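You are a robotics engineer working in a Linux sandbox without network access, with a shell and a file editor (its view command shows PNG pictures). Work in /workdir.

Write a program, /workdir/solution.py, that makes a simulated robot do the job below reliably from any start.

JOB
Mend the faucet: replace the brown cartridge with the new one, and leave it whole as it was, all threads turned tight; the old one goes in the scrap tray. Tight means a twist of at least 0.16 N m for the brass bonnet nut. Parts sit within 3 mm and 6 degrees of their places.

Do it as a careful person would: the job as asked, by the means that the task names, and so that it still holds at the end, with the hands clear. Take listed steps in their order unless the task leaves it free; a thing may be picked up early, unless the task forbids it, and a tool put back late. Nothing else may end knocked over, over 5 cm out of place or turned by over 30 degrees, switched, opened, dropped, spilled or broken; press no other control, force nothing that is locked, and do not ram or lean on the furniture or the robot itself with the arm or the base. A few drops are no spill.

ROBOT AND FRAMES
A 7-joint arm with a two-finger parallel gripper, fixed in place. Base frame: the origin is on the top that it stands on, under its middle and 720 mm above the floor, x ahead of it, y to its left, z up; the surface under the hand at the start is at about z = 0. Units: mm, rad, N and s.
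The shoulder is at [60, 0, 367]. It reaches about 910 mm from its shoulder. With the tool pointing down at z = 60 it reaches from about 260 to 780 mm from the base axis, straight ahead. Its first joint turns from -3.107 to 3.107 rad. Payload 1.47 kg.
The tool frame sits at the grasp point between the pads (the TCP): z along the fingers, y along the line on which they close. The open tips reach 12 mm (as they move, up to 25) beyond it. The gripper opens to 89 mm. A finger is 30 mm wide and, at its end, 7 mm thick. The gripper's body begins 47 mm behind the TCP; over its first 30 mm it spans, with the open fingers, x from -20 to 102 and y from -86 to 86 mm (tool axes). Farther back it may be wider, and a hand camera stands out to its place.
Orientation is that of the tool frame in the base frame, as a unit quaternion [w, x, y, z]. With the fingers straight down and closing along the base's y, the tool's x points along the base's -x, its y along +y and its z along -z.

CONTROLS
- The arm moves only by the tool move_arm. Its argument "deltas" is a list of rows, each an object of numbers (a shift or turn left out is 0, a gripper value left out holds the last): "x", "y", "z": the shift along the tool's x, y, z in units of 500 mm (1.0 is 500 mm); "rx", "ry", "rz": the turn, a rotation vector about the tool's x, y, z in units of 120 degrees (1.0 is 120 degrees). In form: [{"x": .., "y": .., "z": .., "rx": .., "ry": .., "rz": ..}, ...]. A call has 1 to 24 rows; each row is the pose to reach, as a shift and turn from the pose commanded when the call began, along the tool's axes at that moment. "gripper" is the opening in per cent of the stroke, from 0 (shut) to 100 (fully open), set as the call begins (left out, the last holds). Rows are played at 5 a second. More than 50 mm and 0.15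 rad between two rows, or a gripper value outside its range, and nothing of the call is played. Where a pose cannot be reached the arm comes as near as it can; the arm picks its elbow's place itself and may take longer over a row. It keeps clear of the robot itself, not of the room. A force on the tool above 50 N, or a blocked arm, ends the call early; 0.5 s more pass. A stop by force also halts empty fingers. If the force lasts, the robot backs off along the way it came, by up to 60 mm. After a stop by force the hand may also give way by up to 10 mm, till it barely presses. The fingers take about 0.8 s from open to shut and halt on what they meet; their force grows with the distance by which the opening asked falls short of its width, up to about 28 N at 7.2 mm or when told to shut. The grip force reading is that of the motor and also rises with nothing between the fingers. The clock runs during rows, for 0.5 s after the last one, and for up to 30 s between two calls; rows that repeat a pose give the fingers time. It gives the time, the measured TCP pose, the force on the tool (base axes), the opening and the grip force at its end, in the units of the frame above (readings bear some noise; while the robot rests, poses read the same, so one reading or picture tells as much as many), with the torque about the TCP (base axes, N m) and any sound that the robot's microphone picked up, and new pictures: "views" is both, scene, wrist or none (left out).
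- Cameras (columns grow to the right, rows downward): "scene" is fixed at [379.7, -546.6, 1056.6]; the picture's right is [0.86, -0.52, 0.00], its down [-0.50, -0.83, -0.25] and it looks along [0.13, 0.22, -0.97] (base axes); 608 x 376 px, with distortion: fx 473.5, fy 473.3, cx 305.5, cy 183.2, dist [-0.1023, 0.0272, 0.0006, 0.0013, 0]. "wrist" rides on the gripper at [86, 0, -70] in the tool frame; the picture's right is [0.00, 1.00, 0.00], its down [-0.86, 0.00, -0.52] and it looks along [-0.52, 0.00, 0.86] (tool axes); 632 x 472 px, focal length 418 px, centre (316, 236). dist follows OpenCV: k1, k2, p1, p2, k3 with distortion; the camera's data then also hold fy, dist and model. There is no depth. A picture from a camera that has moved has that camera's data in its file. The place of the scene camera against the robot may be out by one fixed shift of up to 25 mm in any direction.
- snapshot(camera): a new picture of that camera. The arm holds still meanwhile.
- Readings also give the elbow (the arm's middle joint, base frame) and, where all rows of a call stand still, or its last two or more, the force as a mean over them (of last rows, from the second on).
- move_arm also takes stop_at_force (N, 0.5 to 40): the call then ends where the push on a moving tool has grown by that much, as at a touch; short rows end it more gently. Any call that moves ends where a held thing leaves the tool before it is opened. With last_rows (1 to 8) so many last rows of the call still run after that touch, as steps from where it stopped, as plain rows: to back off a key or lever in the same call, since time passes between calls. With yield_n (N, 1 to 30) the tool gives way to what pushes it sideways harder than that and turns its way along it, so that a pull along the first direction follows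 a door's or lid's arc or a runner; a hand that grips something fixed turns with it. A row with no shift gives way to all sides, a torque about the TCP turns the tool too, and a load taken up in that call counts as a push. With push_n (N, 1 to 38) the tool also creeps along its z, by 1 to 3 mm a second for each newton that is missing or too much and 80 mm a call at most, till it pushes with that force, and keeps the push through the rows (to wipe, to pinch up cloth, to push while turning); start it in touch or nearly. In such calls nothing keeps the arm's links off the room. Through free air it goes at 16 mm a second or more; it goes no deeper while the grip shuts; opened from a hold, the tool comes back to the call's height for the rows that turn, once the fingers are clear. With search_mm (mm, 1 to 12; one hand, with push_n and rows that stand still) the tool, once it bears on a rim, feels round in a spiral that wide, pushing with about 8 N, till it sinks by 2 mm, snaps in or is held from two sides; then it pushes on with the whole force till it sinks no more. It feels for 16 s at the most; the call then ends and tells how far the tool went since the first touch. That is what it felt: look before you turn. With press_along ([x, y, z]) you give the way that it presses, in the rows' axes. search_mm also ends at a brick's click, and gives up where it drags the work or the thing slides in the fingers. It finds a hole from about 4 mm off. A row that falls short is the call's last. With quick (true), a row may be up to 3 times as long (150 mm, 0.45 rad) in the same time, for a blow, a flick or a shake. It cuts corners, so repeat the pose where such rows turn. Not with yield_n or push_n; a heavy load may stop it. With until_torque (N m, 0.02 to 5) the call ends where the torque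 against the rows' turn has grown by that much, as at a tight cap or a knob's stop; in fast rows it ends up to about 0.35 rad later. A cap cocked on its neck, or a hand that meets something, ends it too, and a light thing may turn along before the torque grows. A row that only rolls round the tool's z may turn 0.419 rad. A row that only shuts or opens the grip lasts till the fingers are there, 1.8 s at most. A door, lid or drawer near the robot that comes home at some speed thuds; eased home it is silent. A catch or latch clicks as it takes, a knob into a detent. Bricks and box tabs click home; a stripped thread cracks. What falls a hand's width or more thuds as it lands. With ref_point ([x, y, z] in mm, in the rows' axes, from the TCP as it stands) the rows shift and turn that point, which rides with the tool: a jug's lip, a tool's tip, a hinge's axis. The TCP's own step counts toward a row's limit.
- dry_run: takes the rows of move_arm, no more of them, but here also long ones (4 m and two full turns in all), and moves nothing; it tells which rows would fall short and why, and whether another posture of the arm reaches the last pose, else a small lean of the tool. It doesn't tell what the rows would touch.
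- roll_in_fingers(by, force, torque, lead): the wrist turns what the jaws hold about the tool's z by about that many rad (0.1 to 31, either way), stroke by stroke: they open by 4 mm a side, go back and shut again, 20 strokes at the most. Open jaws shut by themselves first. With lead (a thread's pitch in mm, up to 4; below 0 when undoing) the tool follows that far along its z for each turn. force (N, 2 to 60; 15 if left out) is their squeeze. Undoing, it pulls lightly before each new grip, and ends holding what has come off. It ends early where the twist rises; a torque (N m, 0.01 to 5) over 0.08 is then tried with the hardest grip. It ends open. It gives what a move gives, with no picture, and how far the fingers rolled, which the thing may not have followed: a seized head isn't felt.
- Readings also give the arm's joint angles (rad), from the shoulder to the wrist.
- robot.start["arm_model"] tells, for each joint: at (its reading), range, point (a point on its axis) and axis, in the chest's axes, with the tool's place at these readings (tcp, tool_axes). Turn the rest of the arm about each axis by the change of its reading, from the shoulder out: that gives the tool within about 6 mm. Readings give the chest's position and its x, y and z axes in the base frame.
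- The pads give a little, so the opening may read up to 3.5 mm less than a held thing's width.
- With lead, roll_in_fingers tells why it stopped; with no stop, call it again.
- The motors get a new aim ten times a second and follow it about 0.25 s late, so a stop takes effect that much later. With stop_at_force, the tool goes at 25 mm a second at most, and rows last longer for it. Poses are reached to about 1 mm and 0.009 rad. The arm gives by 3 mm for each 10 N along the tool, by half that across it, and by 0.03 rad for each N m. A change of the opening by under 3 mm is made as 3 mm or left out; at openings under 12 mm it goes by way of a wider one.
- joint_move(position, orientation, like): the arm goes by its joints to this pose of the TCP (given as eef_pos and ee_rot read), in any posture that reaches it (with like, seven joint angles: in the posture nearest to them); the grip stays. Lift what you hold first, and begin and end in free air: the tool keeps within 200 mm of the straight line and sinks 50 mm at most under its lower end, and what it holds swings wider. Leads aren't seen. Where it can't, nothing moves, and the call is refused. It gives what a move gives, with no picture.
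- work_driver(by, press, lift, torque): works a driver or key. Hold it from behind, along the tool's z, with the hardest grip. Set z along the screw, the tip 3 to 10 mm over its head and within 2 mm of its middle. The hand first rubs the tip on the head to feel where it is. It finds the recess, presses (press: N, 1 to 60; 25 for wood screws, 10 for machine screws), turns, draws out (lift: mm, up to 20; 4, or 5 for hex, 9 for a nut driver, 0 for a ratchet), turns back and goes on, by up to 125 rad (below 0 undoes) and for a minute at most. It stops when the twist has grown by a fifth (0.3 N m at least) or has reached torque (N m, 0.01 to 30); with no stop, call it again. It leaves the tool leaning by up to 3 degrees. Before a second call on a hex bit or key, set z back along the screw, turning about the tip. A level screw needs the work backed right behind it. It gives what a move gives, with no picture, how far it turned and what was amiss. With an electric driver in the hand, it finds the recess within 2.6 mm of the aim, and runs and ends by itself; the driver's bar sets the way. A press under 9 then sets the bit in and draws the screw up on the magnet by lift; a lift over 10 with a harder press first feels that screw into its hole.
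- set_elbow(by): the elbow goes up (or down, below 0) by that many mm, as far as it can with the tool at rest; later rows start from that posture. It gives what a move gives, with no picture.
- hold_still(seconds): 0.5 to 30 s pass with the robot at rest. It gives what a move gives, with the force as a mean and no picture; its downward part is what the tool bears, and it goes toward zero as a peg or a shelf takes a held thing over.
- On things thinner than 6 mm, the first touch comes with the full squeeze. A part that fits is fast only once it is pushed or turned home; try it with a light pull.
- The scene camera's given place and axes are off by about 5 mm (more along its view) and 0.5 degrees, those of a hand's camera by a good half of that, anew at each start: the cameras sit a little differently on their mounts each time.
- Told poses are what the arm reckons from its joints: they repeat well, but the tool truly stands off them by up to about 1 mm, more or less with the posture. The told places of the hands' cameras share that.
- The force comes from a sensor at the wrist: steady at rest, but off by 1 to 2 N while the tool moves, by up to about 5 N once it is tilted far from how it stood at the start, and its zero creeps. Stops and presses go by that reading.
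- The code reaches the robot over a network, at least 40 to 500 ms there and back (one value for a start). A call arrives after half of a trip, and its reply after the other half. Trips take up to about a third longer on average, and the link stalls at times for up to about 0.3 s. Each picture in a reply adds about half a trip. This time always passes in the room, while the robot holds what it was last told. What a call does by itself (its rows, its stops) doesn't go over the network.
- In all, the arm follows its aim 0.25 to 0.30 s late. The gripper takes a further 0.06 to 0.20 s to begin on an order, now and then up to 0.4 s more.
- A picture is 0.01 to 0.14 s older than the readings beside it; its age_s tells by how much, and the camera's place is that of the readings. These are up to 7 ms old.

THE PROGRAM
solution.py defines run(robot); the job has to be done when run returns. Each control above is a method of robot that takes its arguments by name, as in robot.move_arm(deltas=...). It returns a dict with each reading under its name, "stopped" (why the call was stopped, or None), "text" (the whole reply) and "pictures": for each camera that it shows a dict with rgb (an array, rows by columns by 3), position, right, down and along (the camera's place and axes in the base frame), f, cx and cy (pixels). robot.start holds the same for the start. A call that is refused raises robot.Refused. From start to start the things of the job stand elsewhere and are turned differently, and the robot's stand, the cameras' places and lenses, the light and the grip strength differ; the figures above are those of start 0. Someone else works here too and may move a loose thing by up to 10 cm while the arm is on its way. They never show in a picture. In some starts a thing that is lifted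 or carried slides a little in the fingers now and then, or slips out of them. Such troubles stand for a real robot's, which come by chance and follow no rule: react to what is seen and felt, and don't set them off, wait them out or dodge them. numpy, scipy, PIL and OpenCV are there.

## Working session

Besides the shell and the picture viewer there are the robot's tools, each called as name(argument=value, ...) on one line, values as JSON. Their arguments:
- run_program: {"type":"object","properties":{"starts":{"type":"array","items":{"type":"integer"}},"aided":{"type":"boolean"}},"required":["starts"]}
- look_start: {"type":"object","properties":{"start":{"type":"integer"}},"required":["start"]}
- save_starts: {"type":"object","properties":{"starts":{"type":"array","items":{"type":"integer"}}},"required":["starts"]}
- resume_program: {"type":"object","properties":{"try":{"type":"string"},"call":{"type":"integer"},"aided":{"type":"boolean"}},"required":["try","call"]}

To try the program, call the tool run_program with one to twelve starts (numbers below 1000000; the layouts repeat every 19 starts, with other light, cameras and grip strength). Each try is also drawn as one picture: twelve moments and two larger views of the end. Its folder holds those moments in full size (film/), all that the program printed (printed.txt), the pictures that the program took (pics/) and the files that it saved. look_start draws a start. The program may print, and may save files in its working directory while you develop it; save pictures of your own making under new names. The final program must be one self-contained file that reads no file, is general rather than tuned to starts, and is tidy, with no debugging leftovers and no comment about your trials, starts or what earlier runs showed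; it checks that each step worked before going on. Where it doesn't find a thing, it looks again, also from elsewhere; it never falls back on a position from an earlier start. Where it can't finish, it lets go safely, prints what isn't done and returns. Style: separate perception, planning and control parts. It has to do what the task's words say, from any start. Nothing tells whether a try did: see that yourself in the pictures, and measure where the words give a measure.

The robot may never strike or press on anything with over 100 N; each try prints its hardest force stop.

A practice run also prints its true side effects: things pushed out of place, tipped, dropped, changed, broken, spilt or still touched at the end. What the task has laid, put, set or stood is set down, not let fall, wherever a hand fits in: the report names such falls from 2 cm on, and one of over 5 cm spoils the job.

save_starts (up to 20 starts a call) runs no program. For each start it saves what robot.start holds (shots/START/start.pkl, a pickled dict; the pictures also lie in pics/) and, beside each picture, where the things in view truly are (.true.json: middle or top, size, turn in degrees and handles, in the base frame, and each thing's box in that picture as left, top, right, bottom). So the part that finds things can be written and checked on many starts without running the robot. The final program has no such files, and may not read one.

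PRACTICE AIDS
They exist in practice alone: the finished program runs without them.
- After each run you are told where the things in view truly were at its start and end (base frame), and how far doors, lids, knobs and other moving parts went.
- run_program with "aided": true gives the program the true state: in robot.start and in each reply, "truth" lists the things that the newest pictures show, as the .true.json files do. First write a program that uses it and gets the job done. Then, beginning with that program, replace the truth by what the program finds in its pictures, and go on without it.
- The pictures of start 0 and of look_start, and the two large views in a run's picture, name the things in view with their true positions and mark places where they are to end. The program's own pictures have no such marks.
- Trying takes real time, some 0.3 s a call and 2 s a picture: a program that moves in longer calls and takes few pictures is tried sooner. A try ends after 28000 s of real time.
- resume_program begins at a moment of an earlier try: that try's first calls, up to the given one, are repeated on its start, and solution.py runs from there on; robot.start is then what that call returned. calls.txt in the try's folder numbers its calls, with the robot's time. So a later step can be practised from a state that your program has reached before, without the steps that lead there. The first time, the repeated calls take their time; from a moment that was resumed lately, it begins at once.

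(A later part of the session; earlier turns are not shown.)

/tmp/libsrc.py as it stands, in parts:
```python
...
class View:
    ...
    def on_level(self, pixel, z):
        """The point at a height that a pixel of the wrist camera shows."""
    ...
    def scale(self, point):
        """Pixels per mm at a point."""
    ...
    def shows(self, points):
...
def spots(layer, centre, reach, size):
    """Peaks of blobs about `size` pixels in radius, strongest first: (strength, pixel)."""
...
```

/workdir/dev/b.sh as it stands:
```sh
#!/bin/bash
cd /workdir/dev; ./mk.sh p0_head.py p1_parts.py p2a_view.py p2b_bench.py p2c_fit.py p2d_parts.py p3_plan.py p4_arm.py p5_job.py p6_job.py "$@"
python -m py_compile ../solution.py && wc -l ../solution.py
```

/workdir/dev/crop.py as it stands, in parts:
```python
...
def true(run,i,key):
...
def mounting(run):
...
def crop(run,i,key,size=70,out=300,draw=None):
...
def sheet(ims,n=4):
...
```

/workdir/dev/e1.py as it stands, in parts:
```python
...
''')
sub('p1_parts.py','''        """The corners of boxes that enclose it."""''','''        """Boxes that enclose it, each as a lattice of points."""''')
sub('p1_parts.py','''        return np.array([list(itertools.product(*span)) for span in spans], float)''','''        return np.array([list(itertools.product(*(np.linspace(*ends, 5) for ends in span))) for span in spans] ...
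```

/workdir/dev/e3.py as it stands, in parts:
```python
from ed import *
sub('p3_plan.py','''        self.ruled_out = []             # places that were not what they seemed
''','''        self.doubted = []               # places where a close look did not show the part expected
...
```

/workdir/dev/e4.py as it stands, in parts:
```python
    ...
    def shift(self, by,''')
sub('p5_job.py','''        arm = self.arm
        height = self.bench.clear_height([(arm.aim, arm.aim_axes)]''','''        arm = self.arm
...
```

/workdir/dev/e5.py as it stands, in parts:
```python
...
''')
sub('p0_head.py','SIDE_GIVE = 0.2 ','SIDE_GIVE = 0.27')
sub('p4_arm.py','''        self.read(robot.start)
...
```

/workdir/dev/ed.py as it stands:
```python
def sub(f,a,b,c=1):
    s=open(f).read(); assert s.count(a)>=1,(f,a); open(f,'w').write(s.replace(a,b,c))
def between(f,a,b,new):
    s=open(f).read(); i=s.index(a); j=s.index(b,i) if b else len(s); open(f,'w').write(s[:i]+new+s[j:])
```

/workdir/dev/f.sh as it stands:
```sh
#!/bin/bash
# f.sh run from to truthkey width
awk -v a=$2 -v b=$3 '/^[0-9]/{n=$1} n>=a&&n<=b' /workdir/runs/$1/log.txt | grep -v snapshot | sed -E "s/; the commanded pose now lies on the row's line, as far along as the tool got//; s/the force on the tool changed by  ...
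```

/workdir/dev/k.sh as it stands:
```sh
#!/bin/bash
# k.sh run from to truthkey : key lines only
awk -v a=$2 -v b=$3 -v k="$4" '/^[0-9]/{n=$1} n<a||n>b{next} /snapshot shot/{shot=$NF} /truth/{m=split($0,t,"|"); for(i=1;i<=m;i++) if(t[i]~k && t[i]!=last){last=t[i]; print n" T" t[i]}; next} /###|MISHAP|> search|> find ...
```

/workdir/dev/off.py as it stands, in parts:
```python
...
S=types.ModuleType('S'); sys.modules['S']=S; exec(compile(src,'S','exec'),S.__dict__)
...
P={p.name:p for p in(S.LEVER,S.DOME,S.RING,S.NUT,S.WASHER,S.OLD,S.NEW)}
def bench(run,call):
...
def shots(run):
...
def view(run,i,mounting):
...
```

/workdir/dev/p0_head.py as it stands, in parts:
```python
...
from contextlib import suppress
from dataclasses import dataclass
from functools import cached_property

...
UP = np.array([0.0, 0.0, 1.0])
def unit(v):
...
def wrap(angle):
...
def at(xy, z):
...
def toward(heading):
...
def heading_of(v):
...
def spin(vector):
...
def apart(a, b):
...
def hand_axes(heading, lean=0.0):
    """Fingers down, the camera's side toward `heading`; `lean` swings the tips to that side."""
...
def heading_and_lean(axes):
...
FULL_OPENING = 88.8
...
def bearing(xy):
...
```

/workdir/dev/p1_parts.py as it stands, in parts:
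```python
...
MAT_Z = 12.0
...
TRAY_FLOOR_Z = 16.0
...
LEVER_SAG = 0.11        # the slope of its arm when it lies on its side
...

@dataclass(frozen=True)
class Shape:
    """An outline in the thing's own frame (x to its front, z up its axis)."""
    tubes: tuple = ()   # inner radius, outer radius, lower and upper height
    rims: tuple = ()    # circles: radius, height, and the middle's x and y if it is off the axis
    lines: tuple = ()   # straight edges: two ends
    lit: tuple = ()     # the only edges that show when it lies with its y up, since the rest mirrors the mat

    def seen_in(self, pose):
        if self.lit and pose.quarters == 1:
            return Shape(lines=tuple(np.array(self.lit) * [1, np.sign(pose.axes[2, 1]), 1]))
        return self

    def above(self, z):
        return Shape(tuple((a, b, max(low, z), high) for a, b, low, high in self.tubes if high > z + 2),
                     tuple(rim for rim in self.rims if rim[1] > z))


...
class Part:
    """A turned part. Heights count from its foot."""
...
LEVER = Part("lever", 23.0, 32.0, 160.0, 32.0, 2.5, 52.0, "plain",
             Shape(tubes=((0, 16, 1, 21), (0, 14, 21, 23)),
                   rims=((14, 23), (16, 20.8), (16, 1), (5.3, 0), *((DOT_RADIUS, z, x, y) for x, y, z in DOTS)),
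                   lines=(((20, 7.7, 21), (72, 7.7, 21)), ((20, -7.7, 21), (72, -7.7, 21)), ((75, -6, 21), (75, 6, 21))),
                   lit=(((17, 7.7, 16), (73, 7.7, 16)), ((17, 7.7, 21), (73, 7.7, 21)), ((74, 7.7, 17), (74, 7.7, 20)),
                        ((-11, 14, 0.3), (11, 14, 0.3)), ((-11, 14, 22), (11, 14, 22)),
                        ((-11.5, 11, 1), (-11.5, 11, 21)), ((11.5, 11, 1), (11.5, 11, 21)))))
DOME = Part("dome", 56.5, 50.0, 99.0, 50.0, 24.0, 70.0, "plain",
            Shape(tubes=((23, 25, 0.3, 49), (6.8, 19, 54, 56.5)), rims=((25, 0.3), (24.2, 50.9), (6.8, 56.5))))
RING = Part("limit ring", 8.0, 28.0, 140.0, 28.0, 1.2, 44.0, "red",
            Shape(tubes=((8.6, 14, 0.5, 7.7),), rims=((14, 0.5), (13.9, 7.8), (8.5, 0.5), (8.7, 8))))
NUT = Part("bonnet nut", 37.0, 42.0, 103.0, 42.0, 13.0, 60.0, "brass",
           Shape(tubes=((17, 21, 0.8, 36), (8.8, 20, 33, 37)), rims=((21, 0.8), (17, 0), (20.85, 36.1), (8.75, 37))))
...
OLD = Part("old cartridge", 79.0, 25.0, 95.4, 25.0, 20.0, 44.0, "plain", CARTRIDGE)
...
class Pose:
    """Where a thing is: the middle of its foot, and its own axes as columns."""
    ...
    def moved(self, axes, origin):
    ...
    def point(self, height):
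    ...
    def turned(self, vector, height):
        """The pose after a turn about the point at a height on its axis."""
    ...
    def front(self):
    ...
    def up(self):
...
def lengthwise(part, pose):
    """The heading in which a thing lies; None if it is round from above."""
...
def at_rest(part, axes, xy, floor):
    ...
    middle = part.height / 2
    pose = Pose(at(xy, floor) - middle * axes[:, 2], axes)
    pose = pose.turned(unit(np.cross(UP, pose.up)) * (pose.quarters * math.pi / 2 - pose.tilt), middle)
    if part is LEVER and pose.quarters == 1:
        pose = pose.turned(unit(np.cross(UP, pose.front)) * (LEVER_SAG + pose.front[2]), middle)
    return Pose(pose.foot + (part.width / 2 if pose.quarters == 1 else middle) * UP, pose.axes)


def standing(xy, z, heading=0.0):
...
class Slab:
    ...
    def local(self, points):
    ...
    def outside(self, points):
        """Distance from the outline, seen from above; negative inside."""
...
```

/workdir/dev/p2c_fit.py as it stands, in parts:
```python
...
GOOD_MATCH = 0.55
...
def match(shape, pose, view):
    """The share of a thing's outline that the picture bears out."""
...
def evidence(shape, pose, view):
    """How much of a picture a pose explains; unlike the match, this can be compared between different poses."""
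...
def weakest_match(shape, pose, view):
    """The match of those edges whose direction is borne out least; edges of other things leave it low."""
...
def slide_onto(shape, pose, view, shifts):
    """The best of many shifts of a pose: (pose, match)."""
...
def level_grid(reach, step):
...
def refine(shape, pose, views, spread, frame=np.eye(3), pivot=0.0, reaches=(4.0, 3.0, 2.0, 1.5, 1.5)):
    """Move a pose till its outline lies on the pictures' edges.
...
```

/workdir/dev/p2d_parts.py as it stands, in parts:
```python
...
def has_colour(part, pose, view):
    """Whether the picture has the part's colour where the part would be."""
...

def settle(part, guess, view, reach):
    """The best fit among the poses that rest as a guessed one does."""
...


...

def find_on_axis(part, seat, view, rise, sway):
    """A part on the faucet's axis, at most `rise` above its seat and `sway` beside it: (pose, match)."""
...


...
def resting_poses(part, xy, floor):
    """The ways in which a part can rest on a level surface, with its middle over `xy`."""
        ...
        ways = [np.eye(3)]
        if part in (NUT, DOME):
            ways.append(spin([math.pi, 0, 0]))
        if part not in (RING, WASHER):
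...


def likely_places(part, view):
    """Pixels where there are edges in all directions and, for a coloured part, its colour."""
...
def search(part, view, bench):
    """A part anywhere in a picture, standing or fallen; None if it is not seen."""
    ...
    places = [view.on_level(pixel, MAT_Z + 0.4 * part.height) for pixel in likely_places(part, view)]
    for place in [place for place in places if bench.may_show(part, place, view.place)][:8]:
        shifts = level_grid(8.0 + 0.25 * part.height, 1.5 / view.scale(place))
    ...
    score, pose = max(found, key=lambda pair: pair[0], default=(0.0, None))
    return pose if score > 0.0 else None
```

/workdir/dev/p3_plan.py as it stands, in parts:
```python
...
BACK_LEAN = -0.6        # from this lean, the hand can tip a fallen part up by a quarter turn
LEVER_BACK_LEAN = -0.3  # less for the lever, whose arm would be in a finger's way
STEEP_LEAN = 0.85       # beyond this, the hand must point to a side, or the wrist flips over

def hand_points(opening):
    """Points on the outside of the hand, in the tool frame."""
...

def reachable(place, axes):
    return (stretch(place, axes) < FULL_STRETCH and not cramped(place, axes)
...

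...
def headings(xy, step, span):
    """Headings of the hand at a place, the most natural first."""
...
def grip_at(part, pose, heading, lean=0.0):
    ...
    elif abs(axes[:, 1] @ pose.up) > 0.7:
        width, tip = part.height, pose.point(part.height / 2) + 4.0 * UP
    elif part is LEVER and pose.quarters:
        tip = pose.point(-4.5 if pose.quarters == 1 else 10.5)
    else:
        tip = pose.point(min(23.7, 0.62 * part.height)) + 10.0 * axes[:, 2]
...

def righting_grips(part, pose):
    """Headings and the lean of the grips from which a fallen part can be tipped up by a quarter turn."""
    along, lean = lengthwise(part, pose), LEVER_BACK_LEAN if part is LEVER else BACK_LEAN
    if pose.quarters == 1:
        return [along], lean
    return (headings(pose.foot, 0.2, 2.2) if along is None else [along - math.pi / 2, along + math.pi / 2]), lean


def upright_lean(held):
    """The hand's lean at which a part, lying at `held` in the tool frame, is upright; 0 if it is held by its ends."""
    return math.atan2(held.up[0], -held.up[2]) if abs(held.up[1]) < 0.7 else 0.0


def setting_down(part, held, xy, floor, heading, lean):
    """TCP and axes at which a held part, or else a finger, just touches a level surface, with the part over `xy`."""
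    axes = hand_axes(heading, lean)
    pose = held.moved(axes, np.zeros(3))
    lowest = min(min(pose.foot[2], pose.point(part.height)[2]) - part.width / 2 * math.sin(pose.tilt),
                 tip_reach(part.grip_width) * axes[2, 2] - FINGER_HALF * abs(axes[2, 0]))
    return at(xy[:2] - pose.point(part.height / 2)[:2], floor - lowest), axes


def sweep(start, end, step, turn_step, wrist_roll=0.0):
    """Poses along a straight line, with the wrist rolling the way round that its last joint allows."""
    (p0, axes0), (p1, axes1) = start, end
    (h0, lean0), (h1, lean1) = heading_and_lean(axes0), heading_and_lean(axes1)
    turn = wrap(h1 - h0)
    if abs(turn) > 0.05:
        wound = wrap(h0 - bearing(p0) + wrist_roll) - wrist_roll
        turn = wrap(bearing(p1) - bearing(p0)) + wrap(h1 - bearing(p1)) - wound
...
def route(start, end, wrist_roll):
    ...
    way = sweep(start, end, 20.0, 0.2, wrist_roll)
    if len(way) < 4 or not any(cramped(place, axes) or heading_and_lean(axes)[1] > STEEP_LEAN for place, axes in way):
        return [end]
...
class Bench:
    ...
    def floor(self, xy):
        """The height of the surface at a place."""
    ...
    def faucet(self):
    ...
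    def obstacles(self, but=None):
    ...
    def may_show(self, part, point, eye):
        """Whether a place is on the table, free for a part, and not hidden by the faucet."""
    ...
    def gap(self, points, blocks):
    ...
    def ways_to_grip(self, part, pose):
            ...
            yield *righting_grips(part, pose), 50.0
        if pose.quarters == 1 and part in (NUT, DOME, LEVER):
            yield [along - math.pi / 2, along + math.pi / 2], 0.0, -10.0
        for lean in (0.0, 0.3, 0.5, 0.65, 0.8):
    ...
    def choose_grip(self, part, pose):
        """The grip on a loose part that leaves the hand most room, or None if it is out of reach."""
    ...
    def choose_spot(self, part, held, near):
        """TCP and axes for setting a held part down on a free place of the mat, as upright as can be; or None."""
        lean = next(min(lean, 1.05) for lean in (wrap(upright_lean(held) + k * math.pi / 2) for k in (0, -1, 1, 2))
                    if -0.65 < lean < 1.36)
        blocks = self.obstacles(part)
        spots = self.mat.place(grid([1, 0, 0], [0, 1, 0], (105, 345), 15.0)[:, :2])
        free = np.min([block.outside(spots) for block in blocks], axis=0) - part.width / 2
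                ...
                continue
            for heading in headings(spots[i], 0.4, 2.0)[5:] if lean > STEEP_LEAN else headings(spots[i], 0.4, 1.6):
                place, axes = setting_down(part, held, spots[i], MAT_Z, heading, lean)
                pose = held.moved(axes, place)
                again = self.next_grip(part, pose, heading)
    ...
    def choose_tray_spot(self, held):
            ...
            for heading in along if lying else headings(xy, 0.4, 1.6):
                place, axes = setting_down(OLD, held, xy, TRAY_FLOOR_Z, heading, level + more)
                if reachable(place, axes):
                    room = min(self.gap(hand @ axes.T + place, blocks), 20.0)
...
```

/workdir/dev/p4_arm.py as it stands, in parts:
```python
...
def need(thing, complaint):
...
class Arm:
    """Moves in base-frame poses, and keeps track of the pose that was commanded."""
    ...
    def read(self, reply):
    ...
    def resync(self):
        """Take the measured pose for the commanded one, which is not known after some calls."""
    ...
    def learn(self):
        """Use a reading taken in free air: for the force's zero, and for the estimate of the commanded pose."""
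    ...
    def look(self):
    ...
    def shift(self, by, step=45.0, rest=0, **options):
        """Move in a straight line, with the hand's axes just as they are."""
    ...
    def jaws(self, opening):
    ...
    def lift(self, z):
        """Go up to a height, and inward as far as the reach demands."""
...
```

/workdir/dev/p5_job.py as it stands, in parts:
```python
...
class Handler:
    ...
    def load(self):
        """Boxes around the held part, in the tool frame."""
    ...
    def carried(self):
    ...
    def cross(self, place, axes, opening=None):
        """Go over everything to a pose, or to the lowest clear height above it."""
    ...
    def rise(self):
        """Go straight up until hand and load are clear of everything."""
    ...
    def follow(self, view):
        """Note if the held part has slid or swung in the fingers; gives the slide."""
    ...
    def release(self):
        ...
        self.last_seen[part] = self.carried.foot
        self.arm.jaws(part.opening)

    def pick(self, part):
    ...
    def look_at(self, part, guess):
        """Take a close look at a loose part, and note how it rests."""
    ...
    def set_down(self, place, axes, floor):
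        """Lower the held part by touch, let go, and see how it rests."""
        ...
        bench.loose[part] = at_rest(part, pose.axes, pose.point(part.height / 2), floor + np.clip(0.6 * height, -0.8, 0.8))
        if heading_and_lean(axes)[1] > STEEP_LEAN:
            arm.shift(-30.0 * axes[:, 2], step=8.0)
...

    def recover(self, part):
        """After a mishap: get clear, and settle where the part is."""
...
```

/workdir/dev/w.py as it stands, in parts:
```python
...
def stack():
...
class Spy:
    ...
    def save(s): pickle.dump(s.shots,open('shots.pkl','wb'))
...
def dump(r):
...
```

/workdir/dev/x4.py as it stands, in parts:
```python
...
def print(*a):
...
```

```bash
cd /workdir/dev && cat > t43.py <<'E'
from crop import *
run='028_start0'; st=pickle.load(open(f'/workdir/runs/{run}/states.pkl','rb')); b,d=bench(run,max(c for c in st if c<159)); part=S.LEVER
b.stack=[p for p in b.stack if p is not part]; b.loose.pop(part,None)
v=view(run,42,mounting(run))
places=[v.on_level(px,S.MAT_Z+0.4*part.height) for px in S.likely_places(part,v)]
ok=[p for p in places if b.may_show(part,p,v.place)]
print(len(places),len(ok),np.array(ok)[:,:2].round().tolist())
E
python t43.py; cat > x5.py <<'E'


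import builtins
def run(robot):
    spy=Spy(robot); a=Arm(spy); a.resync(); a.learn()
    def T(tag):
        s=spy.snapshot(camera='scene'); print(tag,[(t['centre'],t['yaw'],t['tilt']) for t in s.get('truth',[]) if 'lever' in t['name']],a.place,a.force)
    T('start'); a.jaws(40); T('40'); a.jaws(FULL_OPENING); T('open')
    z=a.axes[:,2]; h=unit(at(z,0))
    for i in range(3):
        a.shift(-8*h+0.5*UP,step=8); T('back')
    a.lift(150); T('up'); spy.save()
E
./b.sh w.py x5.py
```

```text
109 51 [[289.0, -347.0], [399.0, -217.0], [250.0, -130.0], [290.0, -323.0], [364.0, -214.0], [437.0, -305.0], [38.0, -251.0], [81.0, -154.0], [-8.0, -133.0], [128.0, -348.0], [52.0, -440.0], [150.0, -426.0], [332.0, -153.0], [433.0, -344.0], [287.0, -221.0], [186.0, -499.0], [353.0, -503.0], [108.0, -534.0], [349.0, -557.0], [226.0, -498.0], [185.0, -522.0], [309.0, -538.0], [272.0, -530.0], [19.0, -504.0], [13.0, -197.0], [105.0, -503.0], [306.0, -262.0], [395.0, -500.0], [389.0, -521.0], [156.0, -517.0], [220.0, -530.0], [426.0, -501.0], [62.0, -502.0], [138.0, -501.0], [59.0, -530.0], [50.0, -210.0], [218.0, -181.0], [158.0, -254.0], [25.0, -357.0], [25.0, -404.0], [149.0, -292.0], [163.0, -191.0], [187.0, -297.0], [193.0, -261.0], [84.0, -226.0], [23.0, -310.0], [226.0, -317.0], [68.0, -331.0], [229.0, -371.0], [71.0, -403.0], [251.0, -424.0]]
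2009 ../solution.py
```

resume_program(try="028_start0", call=80, aided=true)

```text
start 0: the program ran to its end; ended at 157 s after 13 calls; force stops 0; side effects: none; picture: runs/029_start0/film.png
truly, at the start (base frame, mm): faucet body middle [355.0, -315.0, 62.0], turned 0.0 degrees; new cartridge middle [752.0, -188.0, 52.0], turned 130.0 degrees; chrome faucet lever middle [355.0, -318.0, 169.0], turned 0.0 degrees; chrome dome cover middle [355.0, -288.0, 127.0], turned 0.0 degrees; scrap tray top [598.0, -380.0, 16.0], turned -83.0 degrees
truly, at the end (base frame, mm): faucet body middle [355.0, -315.0, 62.0], turned 0.0 degrees; new cartridge middle [752.0, -188.0, 52.0], turned 130.0 degrees; chrome faucet lever middle [103.0, -382.0, 25.0], turned 74.0 degrees; chrome dome cover middle [355.0, -288.0, 127.0], turned 0.0 degrees; brown cartridge middle [355.0, -287.0, 135.0], turned 0.0 degrees; scrap tray top [598.0, -380.0, 16.0], turned -83.0 degrees; faucet parts board middle [442.0, -305.0, 6.0], turned -1.0 degrees
start [([96.0, -377.0, 38.0], -6.0, 12)] [  74.2 -341.1   37.2] [0. 0. 0.]
40 [([103.0, -382.0, 25.0], 74.0, 90)] [  74.  -341.    37.2] [ 0.38 -0.58 -1.49]
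open [([103.0, -382.0, 25.0], 74.0, 90)] [  74.  -341.    37.2] [ 0.45 -0.62 -1.53]
back [([103.0, -382.0, 25.0], 74.0, 90)] [  66.3 -338.5   37.2] [ 0.7 -0.9 -1.4]
back [([103.0, -382.0, 25.0], 74.0, 90)] [  58.4 -336.1   38. ] [ 0.8 -0.6 -1.5]
back [([103.0, -382.0, 25.0], 74.0, 90)] [  50.5 -335.2   39.3] [ 0.7 -0.5 -1.6]
up [([103.0, -382.0, 25.0], 74.0, 90)] [  51.1 -334.3  150. ] [ 0.7 -0.7 -1.5]
```

```bash
cd /workdir/dev && cat > /tmp/e.py <<'E'
from ed import *
f='p3_plan.py'
sub(f,"LEVER_BACK_LEAN = -0.3  # less for the lever, whose arm would be in a finger's way\n","")
sub(f,"def reachable(",'''def steep(axes):
    return axes[2, 2] > -math.cos(STEEP_LEAN)


def reachable(''')
sub(f,"part.height / 2) + 4.0 * UP","part.height / 2) + 7.0 * UP")
sub(f,"        tip = pose.point(-4.5 if pose.quarters == 1 else 10.5)\n","        tip = pose.point(10.5)\n")
between(f,"def righting_grips(","def sweep(",'''def righting_grips(part, pose):
    """Headings and the lean of the grips from which a fallen part can be tipped up by a quarter turn."""
    along = lengthwise(part, pose)
    if part is LEVER:
        return [along - math.pi / 2, along + math.pi / 2], -0.3 if pose.quarters == 2 else 0.0
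    return headings(pose.foot, 0.2, 2.2) if along is None else [along], BACK_LEAN


def upright_lean(held):
    """The hand's lean at which a part, lying at `held` in the tool frame, is upright."""
    return math.atan2(held.up[0], -held.up[2])


def righting_turn(part, held):
    """The turn of the hand, from pointing down, at which a held part comes to rest as upright as can be."""
    if abs(held.up[1]) > 0.7:       # held by its ends: the lever, banked, tips onto its foot when it is let go
        return spin([-math.copysign(1.0, held.up[1]) * (part is LEVER), 0, 0])
    leans = (wrap(upright_lean(held) + k * math.pi / 2) for k in (0, -1, 1, 2))
    return spin([0, next(min(lean, 1.05) for lean in leans if -0.65 < lean < 1.36), 0])


def setting_down(part, held, xy, floor, axes):
    """The place of the TCP at which a held part just touches a level surface, with its middle over `xy`."""
    pose = held.moved(axes, np.zeros(3))
    lowest = min(pose.foot[2], pose.point(part.height)[2]) - part.width / 2 * math.sin(pose.tilt)
    return at(xy[:2] - pose.point(part.height / 2)[:2], floor - lowest)


''')
sub(f,"heading_and_lean(axes)[1] > STEEP_LEAN for place","steep(axes) for place")
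sub(f,"part in (NUT, DOME, LEVER):\n            yield [along -","part in (NUT, DOME):\n            yield [along -")
between(f,"        lean = next(min(lean, 1.05) for lean in (wrap","        spots = self.mat.place(grid","        turn, blocks = righting_turn(part, held), self.obstacles(part)\n")
between(f,"            for heading in headings(spots[i], 0.4, 2.0)[5:]","                pose = held.moved(axes, place)",'''            for heading in headings(spots[i], 0.4, 2.0):
                axes = hand_axes(heading) @ turn
                if steep(axes) and abs(wrap(heading_of(axes[:, 2]) - bearing(spots[i]))) < 1.1:
                    continue
                place = setting_down(part, held, spots[i], MAT_Z, axes)
''')
sub(f,"                place, axes = setting_down(OLD, held, xy, TRAY_FLOOR_Z, heading, level + more)\n","                axes = hand_axes(heading, level + more)\n                place = setting_down(OLD, held, xy, TRAY_FLOOR_Z, axes)\n")
f='p5_job.py'
sub(f,"        self.arm.jaws(part.opening)\n","        banked = abs(self.arm.axes[2, 1]) > 0.5\n        self.arm.jaws(self.gripped + 6.0 if banked else part.opening)\n")
between(f,"        if heading_and_lean(axes)[1] > STEEP_LEAN:","    def recover(",'''        if steep(axes):
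            arm.shift(-30.0 * axes[:, 2], step=8.0)
        self.rise()
        if not steep(axes):
            self.look_at(part, bench.loose[part])

    def park(self):
        """Put the held part on a free place of the mat."""
        place, axes = need(self.bench.choose_spot(self.part, self.held, self.arm.place), "there is no free place for it")
        self.cross(place, axes)
        if not steep(axes):
            self.follow(self.arm.look())
            place, axes = need(self.bench.choose_spot(self.part, self.held, self.carried.point(self.part.height / 2)),
                               "there is no free place for it")
            self.cross(place, axes)
        self.set_down(place, axes, MAT_Z)

''')
sub('p2d_parts.py',"view.place)][:8]:","view.place)][:16]:")
E
PYTHONPATH=. python /tmp/e.py && cat > t44.py <<'E'
from crop import *
import multiprocessing as mp,glob,re
N2K={'lever':'lever','dome':'dome','limit ring':'ring','bonnet nut':'nut','washer':'washer','old cartridge':'old','new cartridge':'new'}
def job(a):
    run,i,name,call=a; part=P[name]; st=pickle.load(open(f'/workdir/runs/{run}/states.pkl','rb')); b,d=bench(run,max(c for c in st if c<=call))
    b.stack=[p for p in b.stack if p is not part]; b.loose.pop(part,None); v=view(run,i,mounting(run)); t=true(run,i,N2K[name]); c=np.array(t['centre'],float)
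    vis=bool(v.shows(c)) and c[2]>-5 and b.may_show(part,c,v.place)
    p=S.search(part,v,b)
    if p is None: return (name,'miss' if vis else 'none',run,i,t['tilt'])
    mid=p.point(part.height/2)+(29.5*p.front if part is S.LEVER else 0)
    ok=S.apart(mid,c)<12 and p.quarters==round(t['tilt']/90)
    return (name,'hit' if ok else 'false',run,i,t['tilt'],p.quarters,round(S.evidence(part.shape,p,v),1),round(S.apart(mid,c)))
if __name__=='__main__':
    J=[]
    for run in sys.argv[1:]:
        cnt={}
        for i,s in enumerate(shots(run)):
            if s['tag'].endswith('locate.overviews'):
                n=s['tag'].split('/')[0]; cnt[n]=cnt.get(n,0)+1
                if cnt[n]<=22: J.append((run,i,n,s['call']))
    R=mp.Pool(mp.cpu_count()).map(job,J,1); pickle.dump(R,open('/tmp/R.pkl','wb'))
    for n in N2K:
        r=[x for x in R if x[0]==n]
        print(n,'none',sum(x[1]=='none' for x in r),'hits',sorted(x[6] for x in r if x[1]=='hit'))
        print('   miss',[f'{x[2][:3]}_{x[2][9:]}:{x[3]}/{x[4]}' for x in r if x[1]=='miss']); print('   false',[f'{x[2][:3]}_{x[2][9:]}:{x[3]}/{x[4]}q{x[5]} e{x[6]} d{x[7]}' for x in r if x[1]=='false'])
E
nproc; time OMP_NUM_THREADS=1 OPENBLAS_NUM_THREADS=1 python t44.py 027_start1 027_start2 027_start17 027_start18 028_start0 028_start5
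```

```text
2
lever none 36 hits [1.8, 6.3, 7.3, 12.6, 12.6, 12.9, 13.4, 13.6, 13.9, 15.0, 15.4, 15.5, 15.7, 16.8, 16.9, 17.0, 17.2, 17.9, 18.0, 19.1, 19.7, 21.3, 21.4, 28.6, 28.8, 29.9, 30.5, 32.0]
   miss ['027_1:138/90', '028_0:46/0', '028_0:61/0']
   false ['027_1:137/90q1 e4.1 d385', '028_0:48/0q1 e3.4 d485', '028_5:30/0q1 e7.0 d131']
dome none 24 hits [0.9, 2.6, 3.4, 11.8, 19.6, 24.0]
   miss ['027_1:112/90', '028_5:47/90', '028_5:55/90', '028_5:71/90', '028_5:81/90', '028_5:82/90', '028_5:83/90', '028_5:84/90', '028_5:87/90', '028_5:89/90', '028_5:91/90', '028_5:92/90', '028_5:94/90', '028_5:95/90', '028_5:96/90']
   false ['027_17:18/5q1 e6.9 d93', '027_18:22/0q2 e25.5 d1', '027_18:89/0q2 e25.7 d0', '028_0:156/90q1 e9.3 d1257', '028_5:79/90q1 e0.2 d139', '028_5:85/90q1 e0.8 d137']
limit ring none 3 hits [38.9]
   miss []
   false []
bonnet nut none 1 hits [18.3, 22.3, 23.3, 23.6, 24.6, 25.1, 25.3, 25.4, 25.5, 25.6, 25.7, 33.8, 34.6, 42.2, 44.3]
   miss []
   false []
washer none 31 hits [21.7, 34.4, 36.4, 39.5]
   miss ['027_1:44/0']
   false []
old cartridge none 0 hits [27.7, 31.3, 34.0]
   miss []
   false []
new cartridge none 0 hits [14.7, 18.0, 30.1, 32.9]
   miss []
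   false []
real	7m16.172s
user	14m12.485s
sys	0m6.731s
```

```bash
cd /workdir/dev && python crop.py dome:028_start5:47 dome:028_start5:55 dome:028_start5:71 dome:028_start5:81 dome:028_start5:83 dome:027_start1:112 dome:027_start18:22 washer:027_start1:44; grep -n "###" /workdir/runs/028_start5/log.txt /workdir/runs/028_start0/log.txt | grep -i "dome\|FAIL" | cut -c15-150; grep -B1 "###" /workdir/runs/028_start5/log.txt | grep -c . 
```

```text
028_start5/log.txt:240:### FAILED
028_start5/log.txt:295:### DROP dome from 112 -> [([-71.0, -296.0, 37.0], 90)]
028_start5/log.txt:409:### DROP dome from 133 -> [([-83.0, -340.0, 40.0], 0)]
028_start5/log.txt:438:### DROP dome from 132 -> [([-71.0, -299.0, 37.0], 90)]
028_start5/log.txt:757:### FAILED
028_start0/log.txt:824:### FAILED
028_start0/log.txt:875:### DROP dome from 127 -> [([-950.0, -477.0, -695.0], 90)]
028_start0/log.txt:1259:### FAILED
41
```

View /tmp/m.png

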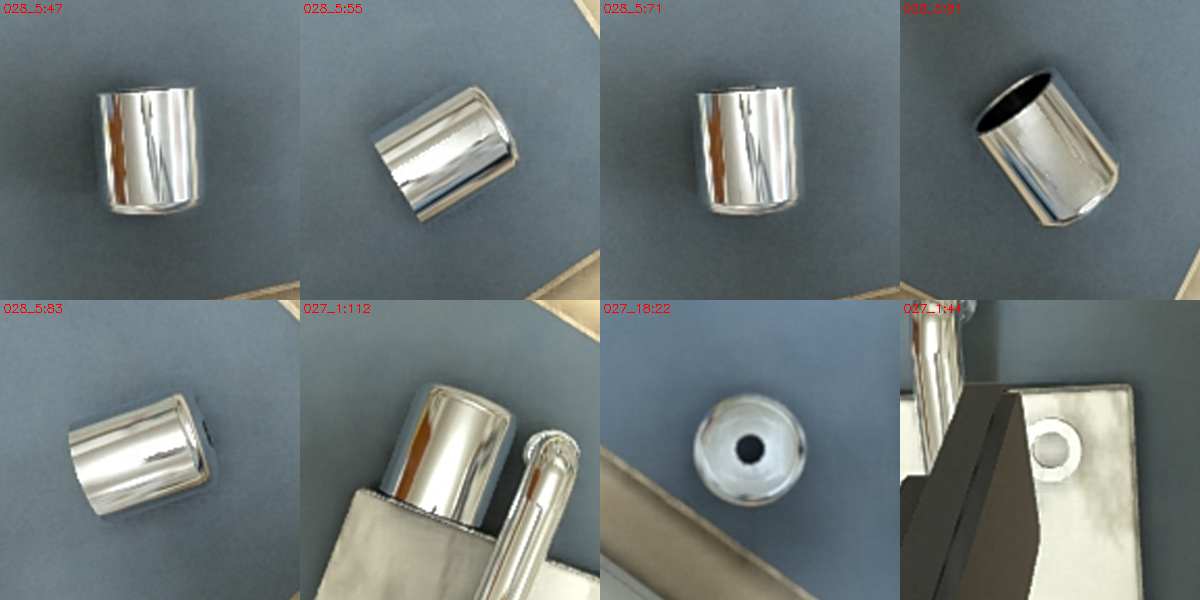

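```bash
cd /workdir/dev && cat > /tmp/e.py <<'E'
from ed import *
f='p1_parts.py'
between(f,"    lit: tuple = ()","    def above(",'''    lying: "Shape" = None   # for chrome: what shows when it lies with its y up, as the rest then mirrors the mat

    def seen_in(self, pose):
        if self.lying is None or pose.quarters != 1:
            return self
        return replace(self.lying, lines=tuple(np.multiply(line, [1, np.sign(pose.axes[2, 1]), 1]) for line in self.lying.lines))

''')
between(f,"                   lit=(((17, 7.7, 16)","RING = Part",'''                   lying=Shape(lines=(((17, 7.7, 16), (73, 7.7, 16)), ((17, 7.7, 21), (73, 7.7, 21)), ((74, 7.7, 17), (74, 7.7, 20)),
                                      ((-11, 14, 0.3), (11, 14, 0.3)), ((-11, 14, 22), (11, 14, 22)),
                                      ((-11.5, 11, 1), (-11.5, 11, 21)), ((11.5, 11, 1), (11.5, 11, 21))))))
DOME = Part("dome", 56.5, 50.0, 99.0, 50.0, 24.0, 70.0, "plain",
            Shape(tubes=((23, 25, 0.3, 49), (6.8, 19, 54, 56.5)), rims=((25, 0.3), (24.2, 50.9), (6.8, 56.5)),
                  lying=Shape(tubes=((19, 21, 1, 50), (6.8, 19, 54, 56.5)), rims=((25, 0.3), (22, 54), (6.8, 56.5)))))
''')
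sub('p0_head.py',"import dataclass\n","import dataclass, replace\n")
E
PYTHONPATH=. python /tmp/e.py && cat > t45.py <<'E'
from crop import *
import dataclasses,itertools
part=S.DOME; C=[]
for run in ('028_start5','027_start1'):
    for i,s in enumerate(shots(run)):
        if s['tag'].startswith('dome/') and 'wrist' in s['pictures'] and (s['tag'].endswith('overviews') or s['tag'].endswith('look_at') or s['tag'].endswith('pick')):
            t=true(run,i,'dome'); v=view(run,i,mounting(run)); c=np.array(t['centre'],float)
            if t['tilt']==90 and c[2]>0 and v.shows(c+S.level_grid(25,25)).all():
                best=max((S.slide_onto(part.shape,p,v,S.level_grid(3,1.)) for p in S.resting_poses(part,c,12.) if p.quarters==1),key=lambda x:x[1])[0]
                C.append((run,i,v,best,c,s['tag'][-5:]))
C=C[:1]+C[1:40]
print(len(C))
def score(sh,c):
    _,_,v,p,mid,_=c; out=[]
    for q in (p,p.turned(math.pi*S.UP,28.25)):
        q,_=S.slide_onto(sh,q,v,S.level_grid(4,1.)); q=S.refine(sh,q,[v],[3,3,0,0,0,.1],pivot=28); out.append((S.evidence(sh,q,v),S.match(sh,q,v),S.apart(q.point(28.25),mid),S.weakest_match(sh,q,v),q))
    return sorted(out,key=lambda x:-x[0])
for R,(r2,z2) in itertools.product((19,20.5,22,25),((24.2,50.9),(23,53),(21.5,54.5))):
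    sh=S.Shape(tubes=((R-2,R,1,50),(6.8,19,54,56.5)),rims=((25,.3),(r2,z2),(6.8,56.5)))
    s=np.array([score(sh,c)[0][1:4] for c in C]); print(R,r2,z2,'m',s[:,0].mean().round(2),np.percentile(s[:,0],15).round(2),'d',s[:,1].mean().round(1),s[:,1].max().round(1),'w',np.percentile(s[:,2],15).round(2))
pickle.dump([(c[0],c[1],c[3].foot,c[3].axes,c[4],c[5]) for c in C],open('/tmp/C.pkl','wb'))
E
time python t45.py
```

```text
40
19 24.2 50.9 m 0.44 0.34 d 3.5 7.7 w 0.13
19 23 53 m 0.49 0.41 d 3.6 5.8 w 0.22
19 21.5 54.5 m 0.53 0.47 d 2.7 5.9 w 0.36
20.5 24.2 50.9 m 0.46 0.35 d 2.8 7.5 w 0.12
20.5 23 53 m 0.52 0.44 d 2.9 5.2 w 0.18
20.5 21.5 54.5 m 0.57 0.52 d 2.1 4.6 w 0.35
22 24.2 50.9 m 0.48 0.38 d 2.5 7.2 w 0.27
22 23 53 m 0.54 0.44 d 3.1 5.4 w 0.31
22 21.5 54.5 m 0.58 0.51 d 2.4 3.8 w 0.4
25 24.2 50.9 m 0.47 0.41 d 4.1 8.5 w 0.34
25 23 53 m 0.52 0.42 d 4.0 6.1 w 0.35
25 21.5 54.5 m 0.56 0.48 d 3.2 5.4 w 0.46
real	0m23.109s
user	0m22.424s
sys	0m0.671s
```

```bash
cd /workdir/dev && cat > t46.py <<'E'
from crop import *
import itertools
C=[(run,i,view(run,i,mounting(run)),S.Pose(f,np.column_stack([np.cross(S.UP,a[:,2]),S.UP,a[:,2]])),c,tag) for run,i,f,a,c,tag in pickle.load(open('/tmp/C.pkl','rb'))]
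def arc(r,z,span):
    p=[(r*math.sin(a),r*math.cos(a),z) for a in np.linspace(-span,span,4)]; return tuple(zip(p,p[1:]))
def score(sh,c):
    _,_,v,p,mid,_=c; out=[]
    for q in (p,p.turned(math.pi*S.UP,28.25)):
        q,_=S.slide_onto(sh,q,v,S.level_grid(5,1.)); q=S.refine(sh,q,[v],[3,3,0,0,0,.1],pivot=28); out.append((S.evidence(sh,q,v),S.match(sh,q,v),S.apart(q.point(28.25),mid),S.weakest_match(sh,q,v),q))
    return sorted(out,key=lambda x:-x[0])
def model(R,r2,z2,span): return S.Shape(lines=arc(25,.3,span)+arc(r2,z2,span)+tuple(((s*R,math.sqrt(625-R*R),2),(s*R,math.sqrt(625-R*R),50)) for s in(-1,1)))
if __name__=='__main__':
  for R,(r2,z2),span in itertools.product((19,20.5,22),((23,53),(22,54.5),(20.5,55.5)),(.7,.95)):
    s=np.array([score(model(R,r2,z2,span),c)[0][1:4] for c in C]); print(R,r2,z2,span,'m',s[:,0].mean().round(2),np.percentile(s[:,0],15).round(2),'d',s[:,1].mean().round(1),s[:,1].max().round(1),'w',np.percentile(s[:,2],15).round(2))
E
time python t46.py
```

```text
19 23 53 0.7 m 0.77 0.69 d 3.5 6.0 w 0.59
19 23 53 0.95 m 0.74 0.62 d 3.7 5.9 w 0.54
19 22 54.5 0.7 m 0.81 0.75 d 2.3 5.0 w 0.7
19 22 54.5 0.95 m 0.78 0.73 d 2.3 5.0 w 0.65
19 20.5 55.5 0.7 m 0.81 0.76 d 2.2 4.5 w 0.69
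19 20.5 55.5 0.95 m 0.79 0.73 d 2.2 4.4 w 0.65
20.5 23 53 0.7 m 0.82 0.72 d 4.0 5.5 w 0.58
20.5 23 53 0.95 m 0.79 0.71 d 4.0 5.6 w 0.58
20.5 22 54.5 0.7 m 0.86 0.78 d 2.2 3.8 w 0.75
20.5 22 54.5 0.95 m 0.83 0.75 d 2.4 4.0 w 0.68
20.5 20.5 55.5 0.7 m 0.87 0.76 d 1.8 3.7 w 0.69
20.5 20.5 55.5 0.95 m 0.84 0.72 d 1.9 3.7 w 0.63
22 23 53 0.7 m 0.73 0.65 d 4.6 8.2 w 0.6
22 23 53 0.95 m 0.7 0.6 d 3.7 5.5 w 0.52
22 22 54.5 0.7 m 0.77 0.7 d 3.3 7.8 w 0.65
22 22 54.5 0.95 m 0.75 0.68 d 2.7 4.9 w 0.66
22 20.5 55.5 0.7 m 0.77 0.71 d 2.5 5.0 w 0.66
22 20.5 55.5 0.95 m 0.75 0.69 d 2.4 4.9 w 0.64
real	0m21.355s
user	0m20.557s
sys	0m0.804s
```

```bash
cd /workdir/dev && cat > /tmp/e.py <<'E'
from ed import *
f='p1_parts.py'
sub(f,"@dataclass(frozen=True)\nclass Part:",'''def crest(size, z):
    """The arc of a circle about the axis that is turned toward y."""
    points = [at(size * toward(math.pi / 2 + angle), z) for angle in np.linspace(-0.7, 0.7, 4)]
    return tuple(zip(points, points[1:]))


def flanks(x, y, low, high):
    return tuple(((s * x, y, low), (s * x, y, high)) for s in (-1, 1))


@dataclass(frozen=True, eq=False)
class Part:''')
between(f,'    lying: "Shape" = None',"    def above(",'''    lit: tuple = ()     # for chrome: the lines that show when it lies with its y up; the rest then mirrors the mat

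    def seen_in(self, pose):
        if self.lit and pose.quarters == 1:
            return Shape(lines=tuple(np.array(self.lit) * [1, np.sign(pose.axes[2, 1]), 1]))
        return self

''')
between(f,"                   lying=Shape(lines=","RING = Part",'''                   lit=(((17, 7.7, 16), (73, 7.7, 16)), ((17, 7.7, 21), (73, 7.7, 21)), ((74, 7.7, 17), (74, 7.7, 20)),
                        *crest(16, 0.3), *crest(15.5, 22), *flanks(12.5, 10, 1, 21))))
DOME = Part("dome", 56.5, 50.0, 99.0, 50.0, 24.0, 70.0, "plain",
            Shape(tubes=((23, 25, 0.3, 49), (6.8, 19, 54, 56.5)), rims=((25, 0.3), (24.2, 50.9), (6.8, 56.5)),
                  lit=(*crest(25, 0.3), *crest(21.3, 55), *flanks(20.5, 14.3, 2, 50))))
''')
sub(f,'''    if part is LEVER and pose.quarters == 1:
        pose = pose.turned(unit(np.cross(UP, pose.front)) * (LEVER_SAG + pose.front[2]), middle)
''','''    if pose.quarters == 1 and part is LEVER:
        pose = pose.turned(unit(np.cross(UP, pose.front)) * (LEVER_SAG + pose.front[2]), middle)
    elif pose.quarters == 1:
        pose.axes = np.column_stack([np.cross(UP, pose.up), UP, pose.up])
''')
E
PYTHONPATH=. python /tmp/e.py && cat > t47.py <<'E'
from t46 import *
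import dataclasses
ims=[]; part=S.DOME; whole=dataclasses.replace(part.shape,lit=())
for c in C:
    run,i,v,p,mid,tag=c
    if tag=='views': continue
    out=[]
    for sh in (part.shape,whole):
        pp=dataclasses.replace(part,shape=sh); e=[]
        for q in (p,p.turned(math.pi*S.UP,28.25)):
            q=S.settle(pp,q,v,8.); e.append(round(S.evidence(sh,q,v)))
        out.append(e)
    print(run,i,'mouth toward camera' if p.up@(v.place-p.foot)<0 else 'top toward camera',out); ims.append(crop(run,i,'dome',55,200))
sheet(ims,6)
E
python t47.py
```

```text
028_start5 50 mouth toward camera [[17, 6], [44, -3]]
028_start5 53 mouth toward camera [[26, 8], [48, -6]]
028_start5 54 top toward camera [[13, 13], [-13, -27]]
028_start5 58 top toward camera [[12, 14], [-14, -52]]
028_start5 74 mouth toward camera [[18, 7], [45, -2]]
028_start5 77 mouth toward camera [[38, 12], [37, -15]]
028_start5 78 top toward camera [[10, 11], [-12, -48]]
028_start5 110 top toward camera [[11, 10], [-18, -49]]
```

View /tmp/m.png

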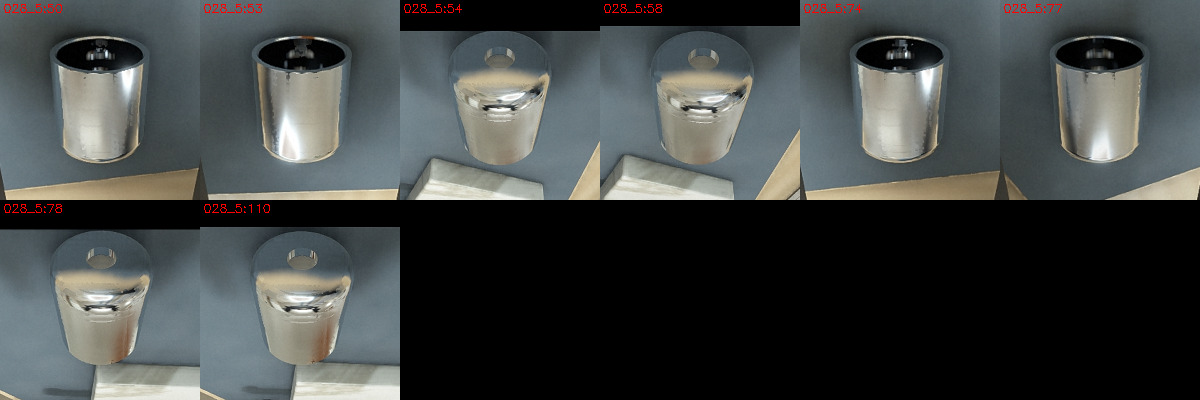

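```bash
cd /workdir/dev && cat > /tmp/e.py <<'E'
from ed import *
f='p2d_parts.py'
between(f,"def settle(","def find_on_axis",'''def settle(shape, guess, view, reach, oblong):
    """The best fit among the poses that rest as a guessed one does."""
    shifts = level_grid(reach, 1.2 / view.scale(guess.foot))
    tries = [slide_onto(shape, guess.turned(turn * UP, 0.0), view, shifts) for turn in 0.06 * np.arange(-4 * oblong, 4 * oblong + 1)]
    return refine(shape, max(tries, key=lambda pair: pair[1])[0], [view], [2, 2, 0, 0, 0, 0.05 * oblong])


def find_resting(part, guess, view, either_way):
    """A part near the pose in which it is thought to rest, or None. With `either_way`, its ends may be swapped."""
    reach, oblong = 12.0 if either_way else 8.0, lengthwise(part, guess) is not None
    if either_way and part in (NUT, DOME, LEVER):
        swapped = guess.turned(math.pi * (UP if guess.quarters == 1 and part is not LEVER else guess.front), part.height / 2)
        guess = max((guess, swapped), key=lambda way: sum(evidence(shape, settle(shape, way, view, reach, oblong), view)
                                                          for shape in (part.shape, replace(part.shape, lit=()))))
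    pose = settle(part.shape, guess, view, reach, oblong)
    return pose if match(part.shape, pose, view) > GOOD_MATCH and has_colour(part, pose, view) else None


''')
sub(f,"def settle(shape, guess, view, reach, oblong)","def settle(shape, guess, view, reach, long)")
s=open(f).read().replace("oblong","long"); open(f,'w').write(s)
sub(f,"return pose if score > 0.0 else None","return pose if score > 4.0 else None")
E
PYTHONPATH=. python /tmp/e.py; ./k.sh 028_start5 30 135 lever | grep -v "choose_spot\|search(lever) = None" | awk '/FAILED/{print; exit} {print}' | head -24; echo; ./k.sh 028_start5 290 440 dome | grep -v "choose_spot\|search(dome) = None" | awk '/FAILED/{print; exit} {print}' | tail -22
```

```text
34 T lever [90, -640, 24] y2.0 t0 
34 s14 > rest = Pose([89 -610.8 11] h-87.8 up[-0 0 57])
34 s14 > choose_grip = Grip([89 -610.8 39] [-1 0. ] True)
36 s15 > rest = Pose([89 -610 11] h-87.9 up[-0 0 57])
47 T lever [-147, -368, 24] y-4.0 t180 
47 s17 ### DROP lever from 152 -> [([-147, -368, 24], 180)]
50 s18 > search(lever) = Pose([-147 -398 35.5 ] h86.9 up[0. -0. -57.3])
50 s18 > choose_grip = Grip([-154.8 -398 48.7 ] [3 -0.3 ] False)
52 s19 > rest = Pose([-148 -398 35.5 ] h83.8 up[0. -0. -57.3])
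60 T lever [-166, -426, 124] y-175.0 t103 
67 T lever [-170, -428, 25] y86.0 t90 
67 s22 > rest = Pose([-178 -397 28.8 ] h-91.9 up[57 -1 0. ])
67 s22 > choose_grip = Grip([-176 -397 52.5 ] [-0 -0.3 ] False)
69 s23 > rest = Pose([-175 -398 28.8 ] h-94.2 up[57 -4 0. ])
76 T lever [-161, -426, 131] y4.0 t13 
83 T lever [-152, -429, 25] y86.0 t90 
83 s26 > rest = None
83 s26 !!! MISHAP ('it is not where it was',)
88 s27 > search(lever) = Pose([-160 -400 28.5 ] h-93.2 up[57 -3 -0. ])
88 s27 > choose_grip = Grip([-157 -400 52.2 ] [-0 -0.3 ] False)
90 s28 > rest = Pose([-158 -400 28.5 ] h-94.1 up[57 -4 -0. ])
94 T lever [-151, -430, 25] y92.0 t91 
96 s29 !!! MISHAP ('stopped in row 21: the held thing left the tool; the commanded pose is now the measured one',)
101 T lever [-62, -560, 24] y-70.0 t0 

295 s86 > rest = None
295 s86 !!! MISHAP ('it is not where it was',)
334 s101 !!! MISHAP ('the jaws shut to 42 mm, not on it',)
339 s102 > search(dome) = Pose([-58 -436 63.5 ] h105.7 up[15 -55 0. ])
339 s102 > choose_grip = Grip([-52 -455 75] [-1.3 0.3] False)
342 s103 > rest = None
342 s103 !!! MISHAP ('it is not where it was',)
357 s109 > search(dome) = Pose([-70. -334 37.5 ] h0.0 up[-20 53.4 0. ])
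357 s109 > choose_grip = Grip([-81.2 -306 47] [1 -0.6 ] False)
359 s110 > rest = None
359 s110 !!! MISHAP ('it is not where it was',)
392 s124 !!! MISHAP ('it is not to be seen',)
396 s125 > search(dome) = Pose([-37.6 -434 63.5 ] h-103.1 up[54 16 0. ])
396 s125 > choose_grip = Grip([-14 -427 76.2 ] [-2 0. ] False)
398 s126 > rest = None
398 s126 !!! MISHAP ('it is not where it was',)
415 s132 > search(dome) = Pose([-24 -408.5 63.5 ] h-79.2 up[16 -55 -0. ])
415 s132 > choose_grip = Grip([-20 -422.5 72] [-1 0.8 ] False)
418 s133 > rest = None
418 s133 !!! MISHAP ('it is not where it was',)
418 s133 !!! MISHAP ('no try worked',)
418 s133 ### FAILED
```

```bash
cd /workdir/dev && ./k.sh 028_start5 96 160 lever | grep -v "choose_spot" | awk '/FAILED/{print; exit} {print}' | head -24; python - <<'E'
from crop import *
b,d=bench('028_start5',sorted(pickle.load(open('/workdir/runs/028_start5/states.pkl','rb')))[2]); print(b.mat.local([-62,-560]),b.mat.local(b.axis),b.mat.local(S.SHOULDER))
E
```

```text
96 s !!! MISHAP ('stopped in row 21: the held thing left the tool; the commanded pose is now the measured one',)
101 T lever [-62, -560, 24] y-70.0 t0 
101 s30 > search(lever) = Pose([-30 -420 54.5 ] h-69.6 up[-53 -19 -0. ])
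101 s30 > choose_grip = Grip([-32 -421 78.2 ] [-2 -0.3 ] False)
103 s31 > rest = None
103 s31 !!! MISHAP ('it is not where it was',)
107 s32 > search(lever) = Pose([-33 -551 12.5 ] h-159.8 up[0. 0. 57.3])
107 s32 > choose_grip = Grip([-33 -551 39] [-2 0. ] True)
110 s33 > rest = Pose([-34 -550 12.5 ] h-159.4 up[0. 0. 57.3])
112 s33 !!! MISHAP ('the fingers met something on their way down',)
115 s33 > choose_grip = Grip([-34 -550 39] [-2 0. ] True)
117 s34 > rest = Pose([-34 -550 12.5 ] h-159.4 up[0. 0. 57.3])
118 s34 !!! MISHAP ('the fingers met something on their way down',)
121 s34 > choose_grip = Grip([-34 -550 39] [-2 0. ] True)
123 s35 > rest = Pose([-34 -550 12.5 ] h-159.5 up[0. 0. 57.3])
124 s35 !!! MISHAP ('the fingers met something on their way down',)
127 s35 > choose_grip = Grip([-34 -550 39] [-2 0. ] True)
129 s36 > rest = Pose([-34 -550 12.5 ] h-159.4 up[0. 0. 57.3])
130 s36 !!! MISHAP ('the fingers met something on their way down',)
133 s36 > choose_grip = Grip([-34 -550 39] [-2 0. ] True)
135 s37 > rest = Pose([-34 -550 12.5 ] h-159.4 up[0. 0. 57.3])
136 s37 !!! MISHAP ('the fingers met something on their way down',)
136 s37 !!! MISHAP ('no try worked',)
136 s37 ### FAILED
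[ 126.39 -115.28] [-11.11 -97.24] [-367.99 -405.24]
```

```bash
cd /workdir/dev && ./f.sh 028_start5 111 112 lever 160 | grep -v "^ >"; cat > t48.py <<'E'
from crop import *
import random
def best_room(b,part,pose):
    g=b.choose_grip(part,pose)
    if g is None: return -99
    return b.gap(S.hand_points(part.opening)@g.axes.T+g.place,b.obstacles(part))
if __name__=='__main__':
    run='028_start5'; b,d=bench(run,sorted(pickle.load(open(f'/workdir/runs/{run}/states.pkl','rb')))[2]); b.stack.remove(S.LEVER)
    pose=S.standing((-34,-550),12,math.radians(-159.4)); print(b.plate.local(pose.foot),best_room(b,S.LEVER,pose),b.choose_grip(S.LEVER,pose).place)
    rng=random.Random(1)
    for run in ('028_start5','028_start0','027_start18'):
        b,d=bench(run,sorted(pickle.load(open(f'/workdir/runs/{run}/states.pkl','rb')))[2])
        for part in (S.LEVER,S.DOME,S.RING,S.NUT,S.WASHER,S.NEW):
            b.stack.remove(part if part is not S.NEW else S.OLD); b.loose={}; R={}
            for _ in range(150):
                xy=b.axis+rng.uniform(40,170)*S.toward(rng.uniform(0,6.3)); ways=S.resting_poses(part,xy,b.floor(xy)); q=rng.choice(sorted({w.quarters for w in ways})); pose=rng.choice([w for w in ways if w.quarters==q])
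                pts=pose.place(part.boxes).reshape(-1,3); o=b.plate.outside(pts)
                if min(k.gap(pts).min() for k in b.faucet()+[b.tray])<-3 or (o.min()<-3 and b.plate.outside(xy)>0): continue
                R.setdefault(q,[]).append(best_room(b,part,pose))
            print(run,part.name,{q:f'{np.mean(np.array(r)<0):.0%} of {len(r)}' for q,r in sorted(R.items())})
E
python t48.py
```

```text
111 lever/take_up.pick.close_on.go move2 p[-35, -550, 124.5] F[0.1, -0.4, -0.2] w52.4 q7 1.306 Z[0, -0.1]  E575 
112 lever/take_up.pick.close_on move18 sf5.0 p[-33.5, -550.9, 80.8] F[0.6, -2.9, -1.2] w52.1 q7 1.328 Z[-0, -0]  E555 ["stopped in row 11: touch"]
!!! MISHAP ('the fingers met something on their way down',)Traceback (most recent call last):
  File "/workdir/dev/t48.py", line 8, in <module>
    run='028_start5'; b,d=bench(run,sorted(pickle.load(open(f'/workdir/runs/{run}/states.pkl','rb')))[2]); b.stack.remove(S.LEVER)
                                                                                                           ~~~~~~~~~~~~~~^^^^^^^^^
ValueError: list.remove(x): x not in list
```

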